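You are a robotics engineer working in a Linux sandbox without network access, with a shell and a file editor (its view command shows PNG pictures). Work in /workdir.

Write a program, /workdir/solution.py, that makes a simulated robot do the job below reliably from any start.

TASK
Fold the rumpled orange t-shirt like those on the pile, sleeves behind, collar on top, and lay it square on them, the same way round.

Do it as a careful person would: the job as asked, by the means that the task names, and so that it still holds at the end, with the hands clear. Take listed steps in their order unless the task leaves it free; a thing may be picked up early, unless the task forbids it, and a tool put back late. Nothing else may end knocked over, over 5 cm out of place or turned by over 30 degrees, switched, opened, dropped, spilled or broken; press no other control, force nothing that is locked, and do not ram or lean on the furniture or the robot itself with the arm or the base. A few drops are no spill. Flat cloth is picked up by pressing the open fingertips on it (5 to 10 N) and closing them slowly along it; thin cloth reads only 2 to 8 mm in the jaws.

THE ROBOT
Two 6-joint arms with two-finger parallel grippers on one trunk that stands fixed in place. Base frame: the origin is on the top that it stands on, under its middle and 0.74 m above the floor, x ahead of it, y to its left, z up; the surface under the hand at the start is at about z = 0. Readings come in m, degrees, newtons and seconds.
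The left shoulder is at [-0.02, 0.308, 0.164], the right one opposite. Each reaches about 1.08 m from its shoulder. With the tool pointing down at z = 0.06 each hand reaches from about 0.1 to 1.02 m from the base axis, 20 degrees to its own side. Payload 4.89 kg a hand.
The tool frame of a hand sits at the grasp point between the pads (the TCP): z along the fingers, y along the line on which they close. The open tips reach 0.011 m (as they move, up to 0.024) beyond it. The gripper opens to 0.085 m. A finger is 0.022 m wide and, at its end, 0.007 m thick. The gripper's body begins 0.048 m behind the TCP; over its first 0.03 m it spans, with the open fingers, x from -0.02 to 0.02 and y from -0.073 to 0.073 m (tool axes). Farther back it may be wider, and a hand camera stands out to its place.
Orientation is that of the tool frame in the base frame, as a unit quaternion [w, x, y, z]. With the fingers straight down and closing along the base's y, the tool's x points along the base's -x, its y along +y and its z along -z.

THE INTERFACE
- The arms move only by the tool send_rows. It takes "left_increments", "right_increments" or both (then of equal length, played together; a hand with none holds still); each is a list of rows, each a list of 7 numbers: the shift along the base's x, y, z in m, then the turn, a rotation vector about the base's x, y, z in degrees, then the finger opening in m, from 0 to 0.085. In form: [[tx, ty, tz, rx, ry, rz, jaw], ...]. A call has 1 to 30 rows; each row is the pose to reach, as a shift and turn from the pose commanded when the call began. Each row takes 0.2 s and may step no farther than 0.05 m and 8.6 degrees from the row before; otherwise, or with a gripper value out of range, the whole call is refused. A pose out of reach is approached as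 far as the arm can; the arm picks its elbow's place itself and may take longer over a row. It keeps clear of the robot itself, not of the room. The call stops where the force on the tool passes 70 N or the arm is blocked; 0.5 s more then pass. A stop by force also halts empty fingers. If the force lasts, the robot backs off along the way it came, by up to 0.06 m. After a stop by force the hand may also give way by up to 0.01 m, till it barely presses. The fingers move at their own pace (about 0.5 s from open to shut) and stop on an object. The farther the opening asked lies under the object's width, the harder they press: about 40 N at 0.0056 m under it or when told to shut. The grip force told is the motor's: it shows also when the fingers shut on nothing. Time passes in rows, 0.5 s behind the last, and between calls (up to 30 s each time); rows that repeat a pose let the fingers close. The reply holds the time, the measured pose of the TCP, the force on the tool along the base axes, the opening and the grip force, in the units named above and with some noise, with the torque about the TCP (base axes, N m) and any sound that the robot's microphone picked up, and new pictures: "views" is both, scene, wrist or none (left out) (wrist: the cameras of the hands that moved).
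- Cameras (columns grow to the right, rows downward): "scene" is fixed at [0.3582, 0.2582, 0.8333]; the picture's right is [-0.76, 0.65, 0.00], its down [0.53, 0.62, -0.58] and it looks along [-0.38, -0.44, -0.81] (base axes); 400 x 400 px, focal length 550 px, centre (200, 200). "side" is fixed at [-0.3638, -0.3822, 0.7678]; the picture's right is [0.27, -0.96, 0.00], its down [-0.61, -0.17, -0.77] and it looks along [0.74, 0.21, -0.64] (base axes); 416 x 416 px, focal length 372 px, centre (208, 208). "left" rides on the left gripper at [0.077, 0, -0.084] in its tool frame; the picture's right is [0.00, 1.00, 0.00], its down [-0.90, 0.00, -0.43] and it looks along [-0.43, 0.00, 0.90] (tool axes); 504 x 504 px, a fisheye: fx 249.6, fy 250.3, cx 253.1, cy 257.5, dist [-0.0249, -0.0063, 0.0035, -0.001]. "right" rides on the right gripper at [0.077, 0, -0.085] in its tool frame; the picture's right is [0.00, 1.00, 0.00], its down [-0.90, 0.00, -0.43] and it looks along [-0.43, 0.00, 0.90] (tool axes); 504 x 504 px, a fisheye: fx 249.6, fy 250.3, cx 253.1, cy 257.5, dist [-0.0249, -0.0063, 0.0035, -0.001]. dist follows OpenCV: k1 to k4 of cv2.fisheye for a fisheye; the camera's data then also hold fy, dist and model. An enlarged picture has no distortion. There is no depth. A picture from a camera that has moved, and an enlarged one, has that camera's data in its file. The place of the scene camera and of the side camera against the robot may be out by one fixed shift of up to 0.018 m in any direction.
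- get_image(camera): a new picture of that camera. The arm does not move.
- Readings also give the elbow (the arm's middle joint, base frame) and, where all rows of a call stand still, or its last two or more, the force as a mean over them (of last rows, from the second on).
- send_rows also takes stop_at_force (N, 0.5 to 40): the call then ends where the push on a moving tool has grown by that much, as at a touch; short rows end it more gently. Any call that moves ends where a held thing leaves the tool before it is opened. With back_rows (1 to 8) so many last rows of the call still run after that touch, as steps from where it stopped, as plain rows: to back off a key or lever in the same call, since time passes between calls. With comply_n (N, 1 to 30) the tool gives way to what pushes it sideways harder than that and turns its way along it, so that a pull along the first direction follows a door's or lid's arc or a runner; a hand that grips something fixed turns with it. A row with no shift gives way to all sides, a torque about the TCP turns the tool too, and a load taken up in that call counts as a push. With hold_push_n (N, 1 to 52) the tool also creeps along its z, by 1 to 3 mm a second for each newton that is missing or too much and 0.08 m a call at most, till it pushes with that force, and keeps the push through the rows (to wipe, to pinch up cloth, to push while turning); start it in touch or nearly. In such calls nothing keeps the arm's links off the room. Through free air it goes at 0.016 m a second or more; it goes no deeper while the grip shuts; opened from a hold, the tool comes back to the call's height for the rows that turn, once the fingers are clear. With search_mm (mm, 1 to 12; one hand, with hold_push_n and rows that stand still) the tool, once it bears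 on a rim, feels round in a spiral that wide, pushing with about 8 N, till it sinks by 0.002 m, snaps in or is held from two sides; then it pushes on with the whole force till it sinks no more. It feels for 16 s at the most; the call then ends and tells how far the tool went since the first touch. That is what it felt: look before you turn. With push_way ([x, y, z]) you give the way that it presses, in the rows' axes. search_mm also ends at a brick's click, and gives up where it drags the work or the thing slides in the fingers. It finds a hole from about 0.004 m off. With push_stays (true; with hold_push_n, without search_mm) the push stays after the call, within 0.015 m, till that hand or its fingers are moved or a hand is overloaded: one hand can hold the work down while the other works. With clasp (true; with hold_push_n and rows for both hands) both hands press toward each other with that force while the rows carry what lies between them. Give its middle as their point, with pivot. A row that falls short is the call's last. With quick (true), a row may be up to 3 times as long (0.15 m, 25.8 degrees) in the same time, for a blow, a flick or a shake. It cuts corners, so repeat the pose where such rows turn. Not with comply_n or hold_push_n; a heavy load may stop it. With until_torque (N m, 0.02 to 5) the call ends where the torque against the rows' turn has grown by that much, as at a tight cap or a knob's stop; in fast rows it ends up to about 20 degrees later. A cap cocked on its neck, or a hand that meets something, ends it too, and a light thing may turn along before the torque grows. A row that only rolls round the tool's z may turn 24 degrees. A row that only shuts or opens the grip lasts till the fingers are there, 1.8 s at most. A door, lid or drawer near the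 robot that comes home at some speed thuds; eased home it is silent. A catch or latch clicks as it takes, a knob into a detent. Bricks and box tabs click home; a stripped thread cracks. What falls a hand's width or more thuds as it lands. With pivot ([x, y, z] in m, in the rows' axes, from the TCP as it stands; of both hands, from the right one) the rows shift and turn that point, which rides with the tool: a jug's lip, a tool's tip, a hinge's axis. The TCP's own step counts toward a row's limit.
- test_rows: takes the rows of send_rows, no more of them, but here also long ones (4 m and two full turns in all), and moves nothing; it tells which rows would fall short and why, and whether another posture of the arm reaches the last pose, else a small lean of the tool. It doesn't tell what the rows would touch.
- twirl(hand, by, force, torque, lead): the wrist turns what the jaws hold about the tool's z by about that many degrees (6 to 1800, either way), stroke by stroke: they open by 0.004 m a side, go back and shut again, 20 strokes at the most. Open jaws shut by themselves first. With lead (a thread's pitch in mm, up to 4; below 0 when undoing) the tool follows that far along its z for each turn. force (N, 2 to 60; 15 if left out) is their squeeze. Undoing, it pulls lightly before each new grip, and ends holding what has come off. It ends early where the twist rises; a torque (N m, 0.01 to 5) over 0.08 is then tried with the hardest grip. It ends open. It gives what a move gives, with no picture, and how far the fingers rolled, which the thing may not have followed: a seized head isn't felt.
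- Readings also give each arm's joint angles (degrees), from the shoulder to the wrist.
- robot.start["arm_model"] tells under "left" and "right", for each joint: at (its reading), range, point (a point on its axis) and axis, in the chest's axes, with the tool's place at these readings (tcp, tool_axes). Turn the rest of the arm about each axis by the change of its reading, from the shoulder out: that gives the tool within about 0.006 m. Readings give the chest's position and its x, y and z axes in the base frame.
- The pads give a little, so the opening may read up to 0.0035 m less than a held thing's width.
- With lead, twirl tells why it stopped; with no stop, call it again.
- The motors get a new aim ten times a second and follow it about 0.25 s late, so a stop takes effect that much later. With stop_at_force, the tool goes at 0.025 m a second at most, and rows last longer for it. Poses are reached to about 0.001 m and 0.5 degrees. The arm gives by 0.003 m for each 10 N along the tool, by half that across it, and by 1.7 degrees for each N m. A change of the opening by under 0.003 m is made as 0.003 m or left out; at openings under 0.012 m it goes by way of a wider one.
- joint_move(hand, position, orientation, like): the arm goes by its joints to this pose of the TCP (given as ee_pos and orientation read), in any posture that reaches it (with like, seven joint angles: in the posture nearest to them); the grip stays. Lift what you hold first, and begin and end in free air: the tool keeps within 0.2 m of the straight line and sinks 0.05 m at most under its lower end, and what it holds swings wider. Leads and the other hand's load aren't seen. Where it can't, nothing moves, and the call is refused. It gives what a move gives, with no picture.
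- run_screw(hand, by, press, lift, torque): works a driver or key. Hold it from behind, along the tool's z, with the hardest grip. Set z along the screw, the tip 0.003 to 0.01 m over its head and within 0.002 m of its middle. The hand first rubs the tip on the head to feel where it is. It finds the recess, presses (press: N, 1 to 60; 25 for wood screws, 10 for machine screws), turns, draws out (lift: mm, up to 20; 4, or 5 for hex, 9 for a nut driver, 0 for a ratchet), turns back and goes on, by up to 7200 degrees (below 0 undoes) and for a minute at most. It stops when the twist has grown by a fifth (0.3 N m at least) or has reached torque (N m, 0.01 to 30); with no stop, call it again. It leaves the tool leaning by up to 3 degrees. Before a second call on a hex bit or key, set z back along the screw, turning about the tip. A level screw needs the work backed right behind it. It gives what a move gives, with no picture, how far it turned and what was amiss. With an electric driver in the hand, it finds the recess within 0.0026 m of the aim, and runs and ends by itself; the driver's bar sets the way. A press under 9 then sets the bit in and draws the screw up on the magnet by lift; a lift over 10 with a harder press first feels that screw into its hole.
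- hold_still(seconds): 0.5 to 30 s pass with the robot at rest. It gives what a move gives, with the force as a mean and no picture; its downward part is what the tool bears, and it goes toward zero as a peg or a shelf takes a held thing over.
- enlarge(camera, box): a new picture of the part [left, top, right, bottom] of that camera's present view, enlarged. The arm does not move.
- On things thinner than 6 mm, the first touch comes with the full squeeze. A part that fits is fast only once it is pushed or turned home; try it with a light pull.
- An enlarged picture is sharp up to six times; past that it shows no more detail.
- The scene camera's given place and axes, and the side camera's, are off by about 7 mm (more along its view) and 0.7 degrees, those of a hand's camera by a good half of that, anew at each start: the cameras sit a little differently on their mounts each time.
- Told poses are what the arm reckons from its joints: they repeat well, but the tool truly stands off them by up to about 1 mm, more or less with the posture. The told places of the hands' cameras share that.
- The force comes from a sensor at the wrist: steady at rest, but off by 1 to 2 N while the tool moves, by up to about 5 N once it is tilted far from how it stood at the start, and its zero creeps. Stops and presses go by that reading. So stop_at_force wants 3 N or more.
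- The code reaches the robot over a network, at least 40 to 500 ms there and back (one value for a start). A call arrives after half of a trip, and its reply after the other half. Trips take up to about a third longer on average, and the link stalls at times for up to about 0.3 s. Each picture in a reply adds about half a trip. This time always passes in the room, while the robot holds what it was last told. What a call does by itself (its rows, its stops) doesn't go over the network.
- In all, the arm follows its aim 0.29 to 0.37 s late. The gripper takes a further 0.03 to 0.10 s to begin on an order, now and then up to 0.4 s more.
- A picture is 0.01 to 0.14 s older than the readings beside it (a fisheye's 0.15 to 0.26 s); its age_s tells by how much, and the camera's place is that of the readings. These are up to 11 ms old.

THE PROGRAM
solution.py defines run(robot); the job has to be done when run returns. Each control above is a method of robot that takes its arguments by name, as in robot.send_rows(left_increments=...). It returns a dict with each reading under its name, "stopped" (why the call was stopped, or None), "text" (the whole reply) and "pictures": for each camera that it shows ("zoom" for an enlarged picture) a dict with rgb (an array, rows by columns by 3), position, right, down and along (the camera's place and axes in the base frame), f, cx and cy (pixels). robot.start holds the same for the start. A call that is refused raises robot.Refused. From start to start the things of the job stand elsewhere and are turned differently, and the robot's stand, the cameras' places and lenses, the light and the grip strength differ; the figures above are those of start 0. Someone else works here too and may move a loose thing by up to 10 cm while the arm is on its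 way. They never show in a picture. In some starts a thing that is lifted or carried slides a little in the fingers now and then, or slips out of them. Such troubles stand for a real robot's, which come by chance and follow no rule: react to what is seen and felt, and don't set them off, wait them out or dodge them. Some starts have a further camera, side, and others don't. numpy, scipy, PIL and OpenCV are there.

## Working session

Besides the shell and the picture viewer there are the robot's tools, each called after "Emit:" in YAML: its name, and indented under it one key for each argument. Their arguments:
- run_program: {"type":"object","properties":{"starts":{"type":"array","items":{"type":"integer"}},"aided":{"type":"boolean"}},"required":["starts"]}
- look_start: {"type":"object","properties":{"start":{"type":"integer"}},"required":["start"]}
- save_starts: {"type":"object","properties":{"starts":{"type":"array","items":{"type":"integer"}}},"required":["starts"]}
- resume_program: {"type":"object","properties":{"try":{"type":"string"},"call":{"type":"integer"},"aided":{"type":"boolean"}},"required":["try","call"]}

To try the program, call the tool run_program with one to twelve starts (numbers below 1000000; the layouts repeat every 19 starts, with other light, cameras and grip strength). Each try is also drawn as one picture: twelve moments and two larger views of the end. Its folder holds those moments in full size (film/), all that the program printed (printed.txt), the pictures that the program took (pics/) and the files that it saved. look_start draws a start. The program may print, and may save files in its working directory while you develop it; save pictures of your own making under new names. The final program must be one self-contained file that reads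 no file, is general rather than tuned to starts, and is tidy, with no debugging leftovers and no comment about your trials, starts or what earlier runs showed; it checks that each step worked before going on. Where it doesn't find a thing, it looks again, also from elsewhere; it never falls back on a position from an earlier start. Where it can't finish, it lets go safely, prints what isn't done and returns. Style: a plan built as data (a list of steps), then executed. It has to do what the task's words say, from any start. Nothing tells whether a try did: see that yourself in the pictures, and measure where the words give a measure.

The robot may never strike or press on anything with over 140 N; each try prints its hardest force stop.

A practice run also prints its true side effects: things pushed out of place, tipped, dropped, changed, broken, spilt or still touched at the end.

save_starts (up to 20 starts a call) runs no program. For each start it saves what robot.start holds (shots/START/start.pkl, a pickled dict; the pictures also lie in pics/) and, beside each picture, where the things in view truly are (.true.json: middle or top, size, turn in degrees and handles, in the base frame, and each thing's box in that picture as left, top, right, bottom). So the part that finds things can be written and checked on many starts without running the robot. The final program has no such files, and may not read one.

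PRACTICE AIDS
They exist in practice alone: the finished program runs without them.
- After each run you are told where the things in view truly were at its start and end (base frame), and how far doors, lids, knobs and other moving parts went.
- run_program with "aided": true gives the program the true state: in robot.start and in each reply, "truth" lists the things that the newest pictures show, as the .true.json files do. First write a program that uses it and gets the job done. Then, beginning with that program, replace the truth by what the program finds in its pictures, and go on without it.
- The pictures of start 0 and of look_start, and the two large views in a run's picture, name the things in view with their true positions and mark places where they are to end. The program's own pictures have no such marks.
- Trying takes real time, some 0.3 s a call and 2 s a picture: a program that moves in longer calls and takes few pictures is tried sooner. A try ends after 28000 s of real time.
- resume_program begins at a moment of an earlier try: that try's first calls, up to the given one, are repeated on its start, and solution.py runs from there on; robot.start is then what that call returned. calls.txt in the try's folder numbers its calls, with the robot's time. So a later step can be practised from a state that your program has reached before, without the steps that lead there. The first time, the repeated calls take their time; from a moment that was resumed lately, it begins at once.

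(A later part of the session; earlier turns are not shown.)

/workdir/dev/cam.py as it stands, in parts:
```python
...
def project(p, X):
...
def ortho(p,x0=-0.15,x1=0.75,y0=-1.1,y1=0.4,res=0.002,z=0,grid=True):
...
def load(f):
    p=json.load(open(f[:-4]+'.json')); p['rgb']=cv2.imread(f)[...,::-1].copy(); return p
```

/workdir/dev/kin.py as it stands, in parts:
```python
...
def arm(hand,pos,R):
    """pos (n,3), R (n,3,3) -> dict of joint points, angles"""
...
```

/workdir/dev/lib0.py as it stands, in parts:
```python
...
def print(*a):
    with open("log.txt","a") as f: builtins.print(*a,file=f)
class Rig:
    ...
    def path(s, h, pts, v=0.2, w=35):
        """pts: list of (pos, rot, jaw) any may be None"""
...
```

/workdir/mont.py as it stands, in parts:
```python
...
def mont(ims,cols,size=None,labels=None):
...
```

```bash
cd /workdir; cat dev/e5.py; cat grid.py mont.py last.sh; ls runs/007_start*/ | head -60
```

```text
def queries(robot,g,seed):
    rng=np.random.default_rng(seed); out=[]
    def rnd(h,p):
        b=np.array([0.06,0.42 if h=='left' else -0.42]); be=hd(p[:2]-b)
        t=rng.uniform(0,45); d=rng.uniform(0,2*np.pi)
        yaw=be+rng.uniform(-140,140)
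        return yaw,Rot.from_rotvec(np.radians(t)*np.array([np.cos(d),np.sin(d),0]))
    def rows(h,p,yaw,tilt,jaw,via):
        p0,r0=g.pos(h),g.rot(h); R=[]; P=[]
        for k in range(4):
            q=p0+(via-p0)*(k+1)/4; r=tool(yaw*(k+1)/4); P.append((q,r))
        for k in range(26):
            f=(k+1)/26; P.append((via+(p-via)*f,Rot.from_rotvec(tilt.as_rotvec()*f)*tool(yaw)))
        rr=[]
        for q,r in P:
            rr.append([*map(float,q-p0),*map(float,(r*r0.inv()).as_rotvec(degrees=True)),jaw])
        return rr,[(q,r.as_quat()) for q,r in P]
    for i in range(90):
        jaw=float(rng.choice([0.0,0.04]))
        if i%2:
            a=np.radians(rng.uniform(-130,100)); u=np.array([np.cos(a),np.sin(a),0]); z=rng.choice([0.03,0.03,0.1,0.3])
            p=np.array([0.06,-0.42,z])+u*0.08; via=p+u*0.25
            yaw,t=rnd('right',via); yaw=float(np.clip(yaw,-170,170))
            rr,P=rows('right',p,yaw,t,jaw,via); args={'right_increments':rr}; PP={'right':P}
        else:
            c=np.array([rng.uniform(0.2,0.5),rng.uniform(-0.3,-0.1),rng.choice([0.03,0.03,0.2])]); a=np.radians(rng.uniform(30,150)); u=np.array([np.cos(a),np.sin(a),0])
            args={};PP={}
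            for h,sg in (('left',1),('right',-1)):
                p=c+sg*u*0.03; via=c+sg*u*0.2
                yaw,t=rnd(h,via); yaw=float(np.clip(yaw,-170,170))
                args[h+'_increments'],PP[h]=rows(h,p,yaw,t,jaw,via)
        try: txt=robot.test_rows(**args)['text']
        except robot.Refused as e: txt='refused '+str(e)
        out.append((PP,txt,jaw,{h:(g.pos(h),g.rot(h).as_quat()) for h in HANDS}))
    pickle.dump(out,open('q.pkl','wb'))
def run(robot):
    g = Rig(robot)
    T=g.truth(); seed=int(abs(T['centre'][0])*1000+abs(T['centre'][1])*1e6)
    g.go(left=[([0.35,0.12,0.4],tool(0))],right=[([0.42,-0.5,0.3],tool(0))])
    queries(robot,g,seed)
    A=T['own_corners'][3]; a=near(hd(T['neck']-T['centre'])-187,0,360)
    g.go(right=[([0.36,-0.25,0.2],)])
    g.pinch({'right':(A[:2]+rz([-0.004,-0.004],a),tool(a))})
    g.go(right=[([A[0],A[1],0.2],),([0.36,-0.1,0.5],tool(7))],v=0.22)
    g.go(right=[([0.38,-0.12,0.44],),([0.42,-0.55,0.06],)],v=0.2,left=[(None,None,None,6),([0.42,-0.2,0.28],tool(0,-25))])
    g.pic('left')
    T=g.truth(); B=T['own_corners'][2]
    g.pinch({'left':(B,tool(-45))})
    g.go(left=[([B[0],B[1],0.15],),([0.5,-0.08,0.40],tool(-45))],right=[([0.42,-0.5,0.15],),([0.5,-0.48,0.40],)])
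    g.go(left=[([0.5,-0.05,0.40],None,None,1)],right=[([0.5,-0.51,0.40],None,None,1)],stop_at_force=3)
    l,r=g.pos('left'),g.pos('right')
    g.go(left=[([0.49,l[1],0.33],),([0.24,l[1],0.045],),(None,None,0.04,1),([0.24,l[1],0.15],),([0.42,-0.2,0.3],tool(0,-25),0.085)],
         right=[([0.52,r[1],0.33],),([0.28,r[1],0.045],),(None,None,0.04,1),([0.3,r[1],0.15],),([0.42,-0.62,0.25],)])
    g.pic('left')
    T=g.truth(); H=sorted(T['own_corners'][:2],key=lambda p:p[1])
    if abs(H[1][1]-H[0][1])<0.24: return
    g.go(left=[([0.42,-0.12,0.15],tool(0))])
    g.pinch({'right':(H[0][:2]+[-0.008,0.015],tool(90)),'left':(H[1][:2]+[-0.008,-0.015],tool(-90))})
    l,r=g.pos('left'),g.pos('right')
    g.go(left=[([0.45,l[1],0.25],),([0.48,-0.10,0.47],)],right=[([0.47,r[1],0.25],),([0.52,-0.37,0.47],)])
    g.go(left=[([0.48,-0.085,0.47],None,None,1)],right=[([0.52,-0.385,0.47],None,None,1)],stop_at_force=3)
    g.pic('side'); g.pic('scene')
    l,r=g.pos('left'),g.pos('right'); w=np.linalg.norm(l-r)-0.005
    e=np.array([0.25,-0.40,0.045]); el=e+w*unit([-0.35,0.94,0])
    g.go(left=[(el,),(None,None,0.04,1),(el+[0,0,0.1],),([0.42,-0.15,0.35],tool(0,-25),0.085)],
         right=[(e,),(None,None,0.04,1),(e+[0.02,0,0.1],),([0.35,-0.7,0.25],tool(45))],v=0.15)
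    g.pic('left')
import sys,glob,os; sys.path.insert(0,'dev')
from cam import *; from mont import mont
run=sys.argv[1]; pat=sys.argv[2]; cols=int(sys.argv[3]) if len(sys.argv)>3 else 6; res=float(sys.argv[4]) if len(sys.argv)>4 else 0.002
box=eval(sys.argv[5]) if len(sys.argv)>5 else (0.0,0.68,-0.62,0.08)
ims=[];l=[]
for d in sorted(glob.glob(f'runs/{run}_*'),key=lambda d:int(d.split('start')[1])):
    for pt in pat.split(','):
        for f in sorted(glob.glob(f'{d}/{pt}.pkl')):
            p=pickle.load(open(f,'rb'))[0]; ims.append(ortho(p,*box,res,z=0.005,grid=False) if p.get('model') or 'zoom' in f else cv2.resize(p['rgb'][...,::-1],(len(np.arange(box[2],box[3],res)),len(np.arange(box[0],box[1],res))))); l.append(d.split('start')[1]+' '+os.path.basename(f)[1:-4])
cv2.imwrite('v/a.png',mont(ims,cols,None,l))
import sys,cv2,numpy as np
def mont(ims,cols,size=None,labels=None):
    out=[]
    for i,im in enumerate(ims):
        if isinstance(im,str): im=cv2.imread(im)
        if im is None: im=np.zeros((100,100,3),np.uint8)
        if size:
            s=min(size[0]/im.shape[1],size[1]/im.shape[0]); im=cv2.resize(im,None,fx=s,fy=s,interpolation=cv2.INTER_AREA if s<1 else cv2.INTER_CUBIC)
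            b=np.zeros((size[1],size[0],3),np.uint8); b[:im.shape[0],:im.shape[1]]=im[:size[1],:size[0]]; im=b
        if labels: cv2.putText(im,str(labels[i]),(4,16),0,0.5,(0,0,0),3);cv2.putText(im,str(labels[i]),(4,16),0,0.5,(0,255,255),1)
        out.append(im)
    while len(out)%cols: out.append(np.zeros_like(out[0]))
    return np.vstack([np.hstack(out[i:i+cols]) for i in range(0,len(out),cols)])
if __name__=='__main__':
    o,cols,s=sys.argv[1],int(sys.argv[2]),int(sys.argv[3]); fs=sys.argv[4:]
    cv2.imwrite(o,mont(fs,cols,(s,s),[f.split('/')[-1][:-4] for f in fs]))
#!/bin/bash
# usage: last.sh cols size [run]  -> montage of program pics
d=${3:-$(ls -d runs/*/ | tail -1)}
python3 mont.py v/a.png $1 $2 $(ls $d/pics/*.png | grep -v '/000_')
runs/007_start0/:
calls.txt
film
film.png
log.txt
p001_left.pkl
p002_left.pkl
p003_side.pkl
p004_scene.pkl
p005_left.pkl
pics
printed.txt
q.pkl
solution.py

runs/007_start1/:
calls.txt
film
film.png
log.txt
p001_left.pkl
p002_left.pkl
p003_side.pkl
p004_scene.pkl
p005_left.pkl
pics
printed.txt
q.pkl
solution.py

runs/007_start12/:
calls.txt
film
film.png
log.txt
p001_left.pkl
p002_left.pkl
p003_side.pkl
p004_scene.pkl
p005_left.pkl
pics
printed.txt
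q.pkl
solution.py

runs/007_start13/:
calls.txt
film
film.png
log.txt
p001_left.pkl
p002_left.pkl
p003_side.pkl
p004_scene.pkl
p005_left.pkl
pics
printed.txt
q.pkl
solution.py
```

```bash
cd /workdir; python3 grid.py 007 'p001_left,p002_left,p005_left' 6 0.003; python3 mont.py v/b.png 2 600 start0/pics/000_scene.png start0/pics/000_side.png start0/pics/000_left.png start0/pics/000_right.png
```

```text
(no output)
```

View /workdir/v/a.png

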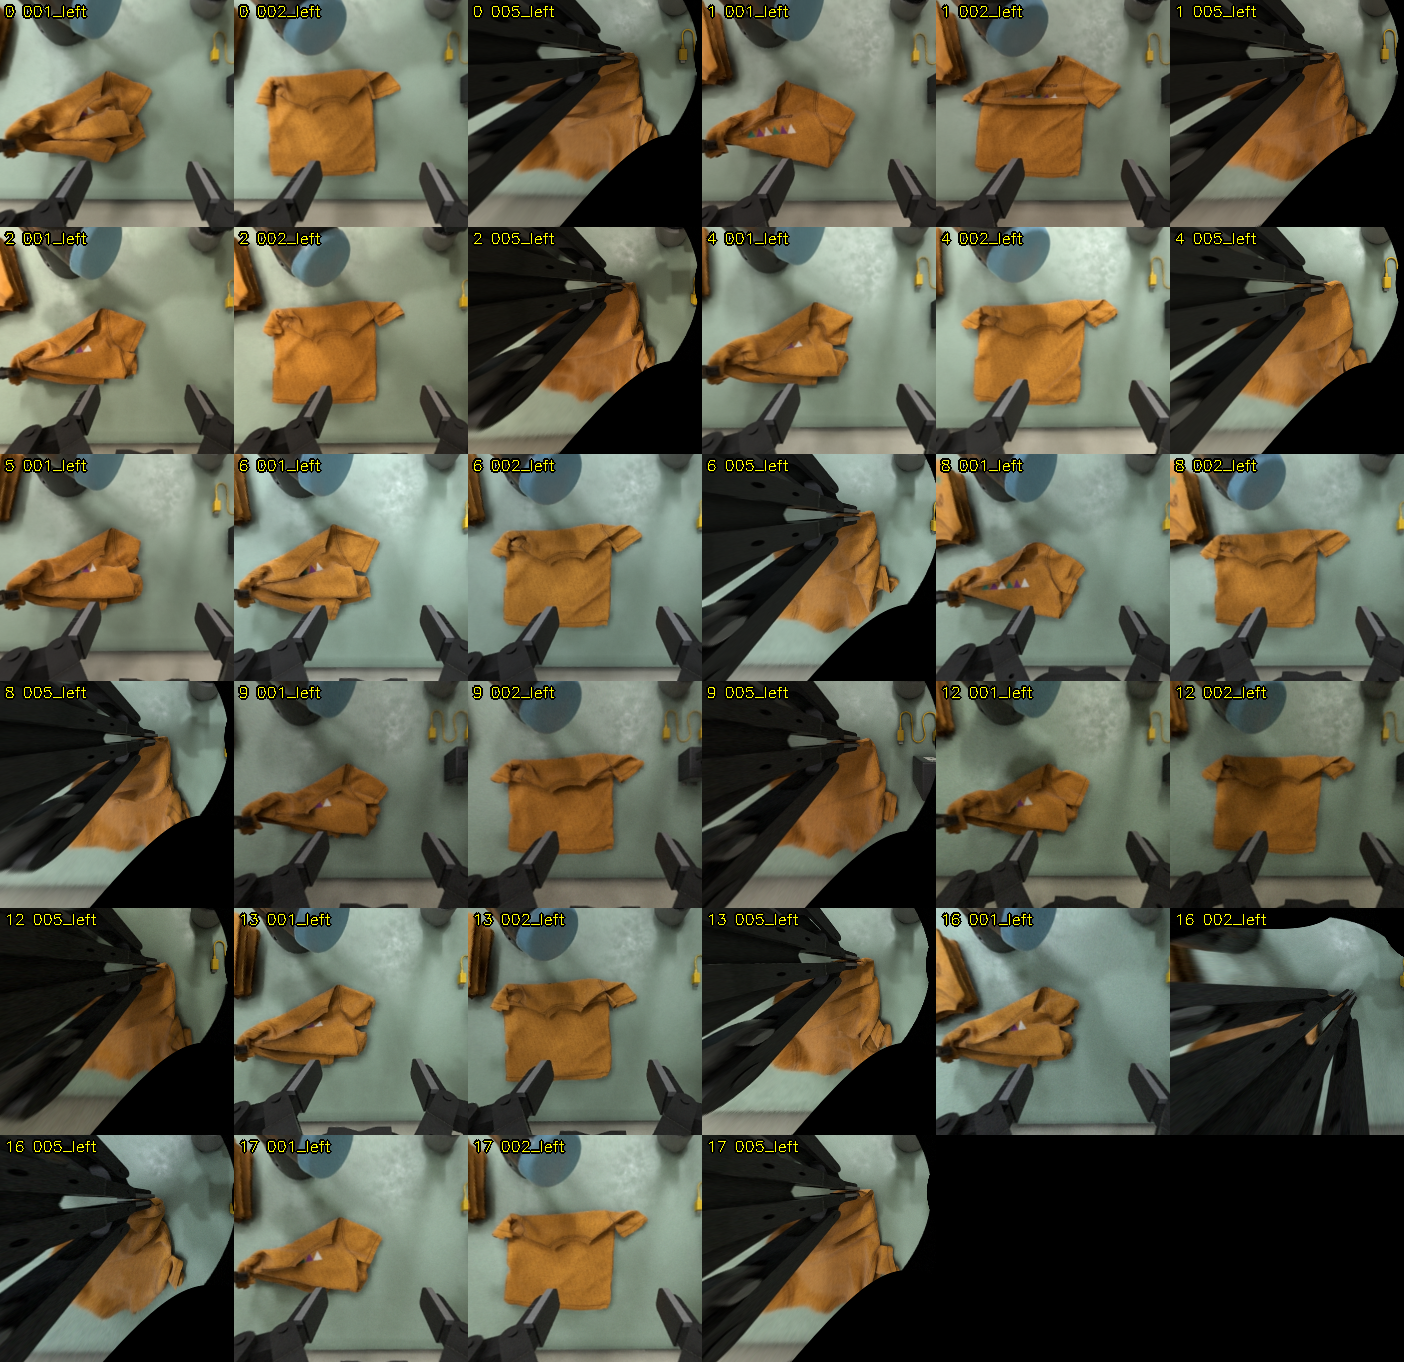

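View /workdir/v/b.png

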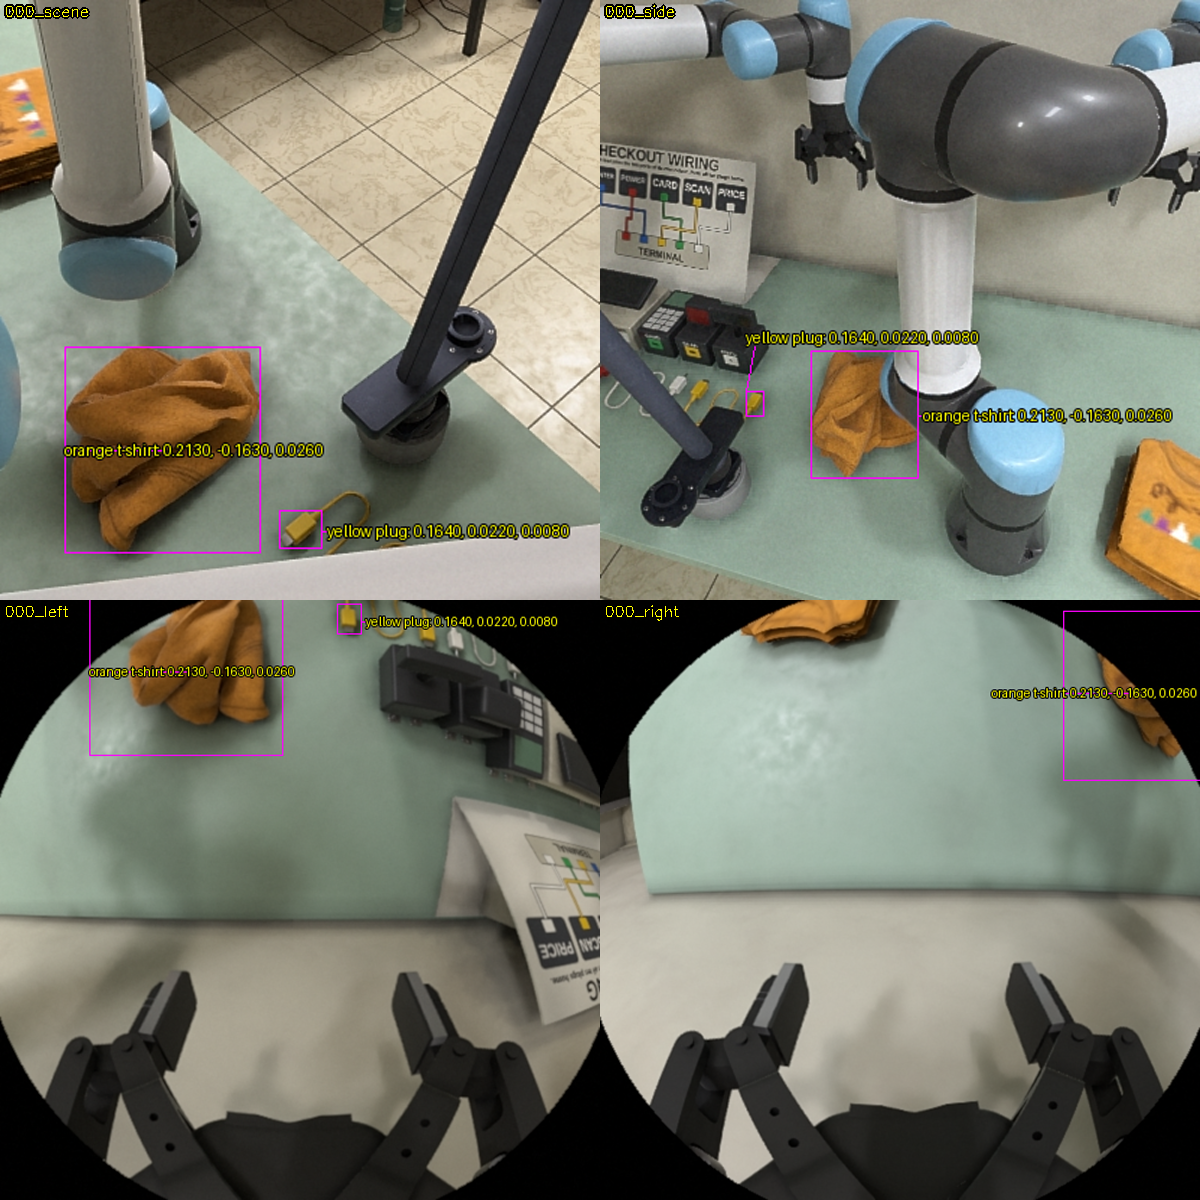

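```bash
cd /workdir; ls shots/0 shots/0/pics; python3 - <<'E'
import json,glob,pickle,numpy as np
for s in range(19):
    T={}
    for f in glob.glob(f'shots/{s}/pics/*.true.json'):
        d=json.load(open(f)); d=d if isinstance(d,list) else d.get('things',d)
        for t in d: T[t['name']]=t
    st=pickle.load(open(f'shots/{s}/start.pkl','rb'))
    if s==0:
        for k,t in T.items(): print(t)
    pl=[t for k,t in T.items() if 'folded' in k or 'pile' in k]
    print(s,'L',st['left_ee_pos'],'R',st['right_ee_pos'],'| heap',np.round(T['orange t-shirt'].get('centre',T['orange t-shirt'].get('middle')),3)[:2],'plug',T.get('yellow plug',{}).get('centre',T.get('yellow plug',{}).get('middle')),'pile',[(np.round(t.get('centre',t.get('middle')),3).tolist(),t.get('yaw',t.get('turn'))) for t in pl][-1:])
E
```

```text
shots/0:
pics
start.pkl

shots/0/pics:
000_left.json
000_left.png
000_left.true.json
000_right.json
000_right.png
000_right.true.json
000_scene.json
000_scene.png
000_scene.true.json
000_side.json
000_side.png
000_side.true.json
{'name': 'orange t-shirt', 'centre': [0.213, -0.163, 0.026], 'corners': [[0.163, -0.269, 0.005], [0.283, -0.236, 0.031], [0.316, -0.076, 0.008], [0.109, -0.115, 0.008]], 'top_z': 0.073, 'own_corners': [[0.222, -0.146, 0.001], [0.16, -0.173, 0.001], [0.122, -0.189, 0.005], [0.295, -0.107, 0.001]], 'lies_open': 0.24, 'neck': [0.099, -0.148, 0.001], 'box': [75, -15, 237, 130]}
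{'name': 'yellow plug', 'centre': [0.164, 0.022, 0.008], 'size': [0.018, 0.016, 0.05], 'yaw': -90.0, 'tilt': 90, 'foot_top_z': [0.0, 0.016], 'box': [283, 3, 303, 28]}
0 L [0.4729, -0.0403, 0.2955] R [0.5122, -0.5687, 0.3105] | heap [ 0.213 -0.163] plug [0.164, 0.022, 0.008] pile []
1 L [0.3853, -0.0515, 0.3013] R [0.3975, -0.5213, 0.2747] | heap [ 0.15  -0.148] plug [0.164, 0.13, 0.008] pile [([0.158, -0.615, 0.01], -80.0)]
2 L [0.3848, -0.0543, 0.3068] R [0.5336, -0.556, 0.2734] | heap [ 0.255 -0.074] plug [0.214, 0.18, 0.008] pile []
3 L [0.3875, -0.0306, 0.3334] R [0.4301, -0.4999, 0.3275] | heap [ 0.122 -0.167] plug [0.164, 0.08, 0.008] pile [([0.17, -0.738, 0.052], -104.0)]
4 L [0.468, -0.0774, 0.2648] R [0.3931, -0.4802, 0.303] | heap [ 0.215 -0.12 ] plug [0.164, 0.13, 0.008] pile [([0.122, -0.682, 0.031], -87.0)]
5 L [0.3851, -0.0524, 0.3543] R [0.3666, -0.4824, 0.3224] | heap [ 0.124 -0.205] plug [0.164, 0.13, 0.008] pile [([0.102, -0.649, 0.01], -106.0)]
6 L [0.4727, -0.0434, 0.297] R [0.4378, -0.5625, 0.3267] | heap [ 0.264 -0.112] plug [0.214, 0.18, 0.008] pile [([0.133, -0.657, 0.031], -82.0)]
7 L [0.4719, -0.055, 0.2799] R [0.3951, -0.5481, 0.2782] | heap [ 0.217 -0.18 ] plug [0.164, 0.13, 0.008] pile [([0.067, -0.619, 0.01], -90.0)]
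8 L [0.3871, -0.0316, 0.3449] R [0.5377, -0.5833, 0.3108] | heap [ 0.249 -0.133] plug [0.214, 0.18, 0.008] pile []
9 L [0.3877, -0.0257, 0.34] R [0.4546, -0.4808, 0.3313] | heap [ 0.103 -0.155] plug [0.164, 0.08, 0.008] pile []
10 L [0.4669, -0.0866, 0.3336] R [0.4997, -0.635, 0.2668] | heap [ 0.171 -0.208] plug None pile []
11 L [0.3873, -0.0362, 0.3623] R [0.4452, -0.5106, 0.2914] | heap [ 0.182 -0.215] plug [0.164, 0.13, 0.008] pile []
12 L [0.4745, -0.0035, 0.2838] R [0.4182, -0.4536, 0.359] | heap [ 0.181 -0.136] plug [0.164, 0.13, 0.008] pile []
13 L [0.4748, 0.0001, 0.2718] R [0.4648, -0.5037, 0.2749] | heap [ 0.267 -0.086] plug [0.214, 0.18, 0.008] pile [([0.163, -0.636, 0.01], -100.0)]
14 L [0.4745, -0.0211, 0.2621] R [0.3445, -0.5225, 0.2882] | heap [ 0.109 -0.175] plug [0.164, 0.13, 0.008] pile [([0.15, -0.632, 0.01], -87.0)]
15 L [0.558, -0.0592, 0.3188] R [0.4749, -0.6257, 0.3012] | heap [ 0.164 -0.159] plug None pile [([0.197, -0.644, 0.01], -70.0)]
16 L [0.3841, -0.0555, 0.3071] R [0.4958, -0.6049, 0.27] | heap [ 0.241 -0.134] plug [0.214, 0.18, 0.008] pile [([0.23, -0.596, 0.01], -73.0)]
17 L [0.5601, -0.0338, 0.307] R [0.3743, -0.5533, 0.2627] | heap [ 0.263 -0.092] plug None pile [([0.162, -0.644, 0.01], -93.0)]
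18 L [0.4685, -0.0783, 0.3602] R [0.4239, -0.6145, 0.3461] | heap [ 0.093 -0.188] plug None pile [([0.14, -0.684, 0.01], -83.0)]
```

```bash
cd /workdir; cat > /tmp/o.py <<'E'
import sys; sys.path.insert(0,'dev')
from cam import *; from mont import mont
import pickle
ims=[];l=[]
for s in range(19):
    st=pickle.load(open(f'shots/{s}/start.pkl','rb')); P=st['pictures']
    box=(-0.1,0.7,-0.9,0.35); res=0.0036
    a=ortho(P['left'],*box,res,grid=False); b=ortho(P['right'],*box,res,grid=False)
    k=int((-0.33-box[2])/res); a[:,:k]=b[:,:k]
    def px(x,y): return int((y-box[2])/res),int((x-box[0])/res)
    cv2.circle(a,px(0.06,-0.42),int(.075/res),(255,0,0),1); cv2.circle(a,px(0,0),int(.04/res),(255,0,0),1)
    for y in (0,0.1): cv2.line(a,px(-0.1,y),px(0.7,y),(255,255,0),1)
    cv2.line(a,px(0.6,-1),px(0.6,1),(0,0,255),1)
    ims.append(a); l.append(s)
cv2.imwrite('v/a.png',mont(ims,4,None,l))
E
python3 /tmp/o.py
```

```text
(no output)
```

View /workdir/v/a.png

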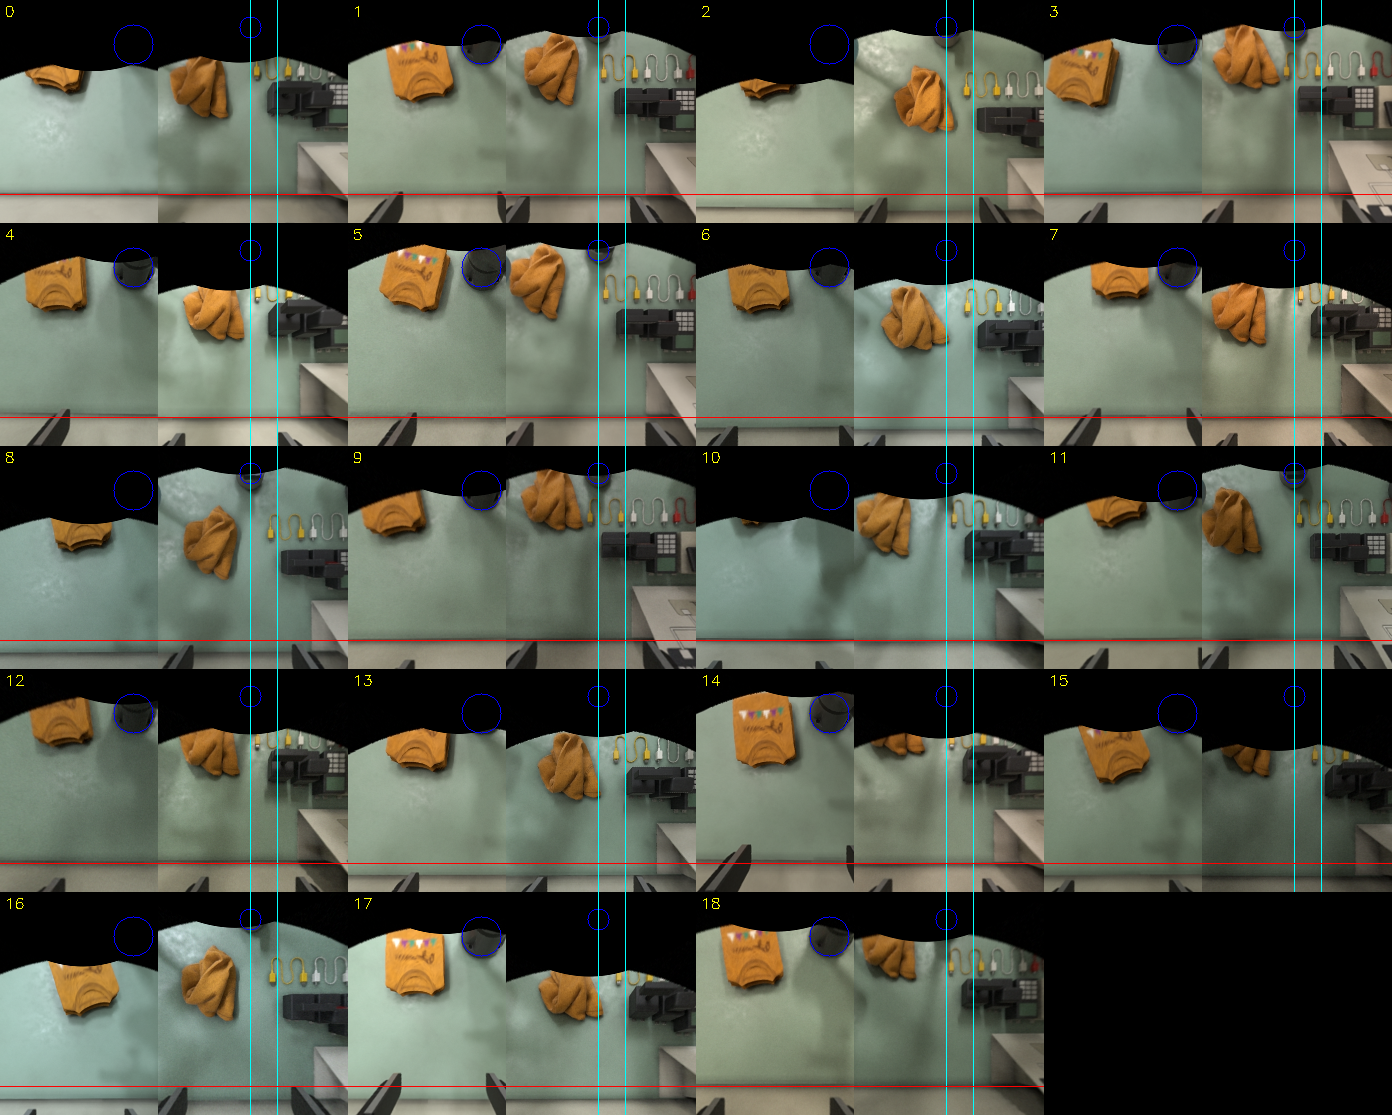

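```bash
cd /workdir; cat > /tmp/o.py <<'E'
import sys; sys.path.insert(0,'dev')
from cam import *; from mont import mont
import kin,pickle
from scipy.spatial.transform import Rotation as Rot
ims=[];l=[]
for s in (0,3,9,2,14,7):
    st=pickle.load(open(f'shots/{s}/start.pkl','rb')); P=st['pictures']
    for c in ('scene','side'):
        if c not in P: continue
        p=P[c]; im=cv2.resize(p['rgb'][...,::-1],None,fx=1.3,fy=1.3)
        def dot(X,col,r=2):
            u=project(p,X)*1.3
            if abs(u).max()<2000: cv2.circle(im,tuple(u.astype(int)),r,col,-1)
        for z in np.arange(0,1,0.1): dot([0,0,z],(0,0,255))
        for h in ('left','right'):
            w,x,y,z=st[h+'_orientation']; pts,_=kin.arm(h,np.array([st[h+'_ee_pos']]),Rot.from_quat([x,y,z,w]).as_matrix()[None])
            for k,v in pts.items(): dot(v[0],(0,255,0))
        ims.append(im); l.append(f"{s} {c} {np.round(p['position'],2)}")
cv2.imwrite('v/a.png',mont(ims[:9],3,(520,520),l))
E
python3 /tmp/o.py
```

```text
(no output)
```

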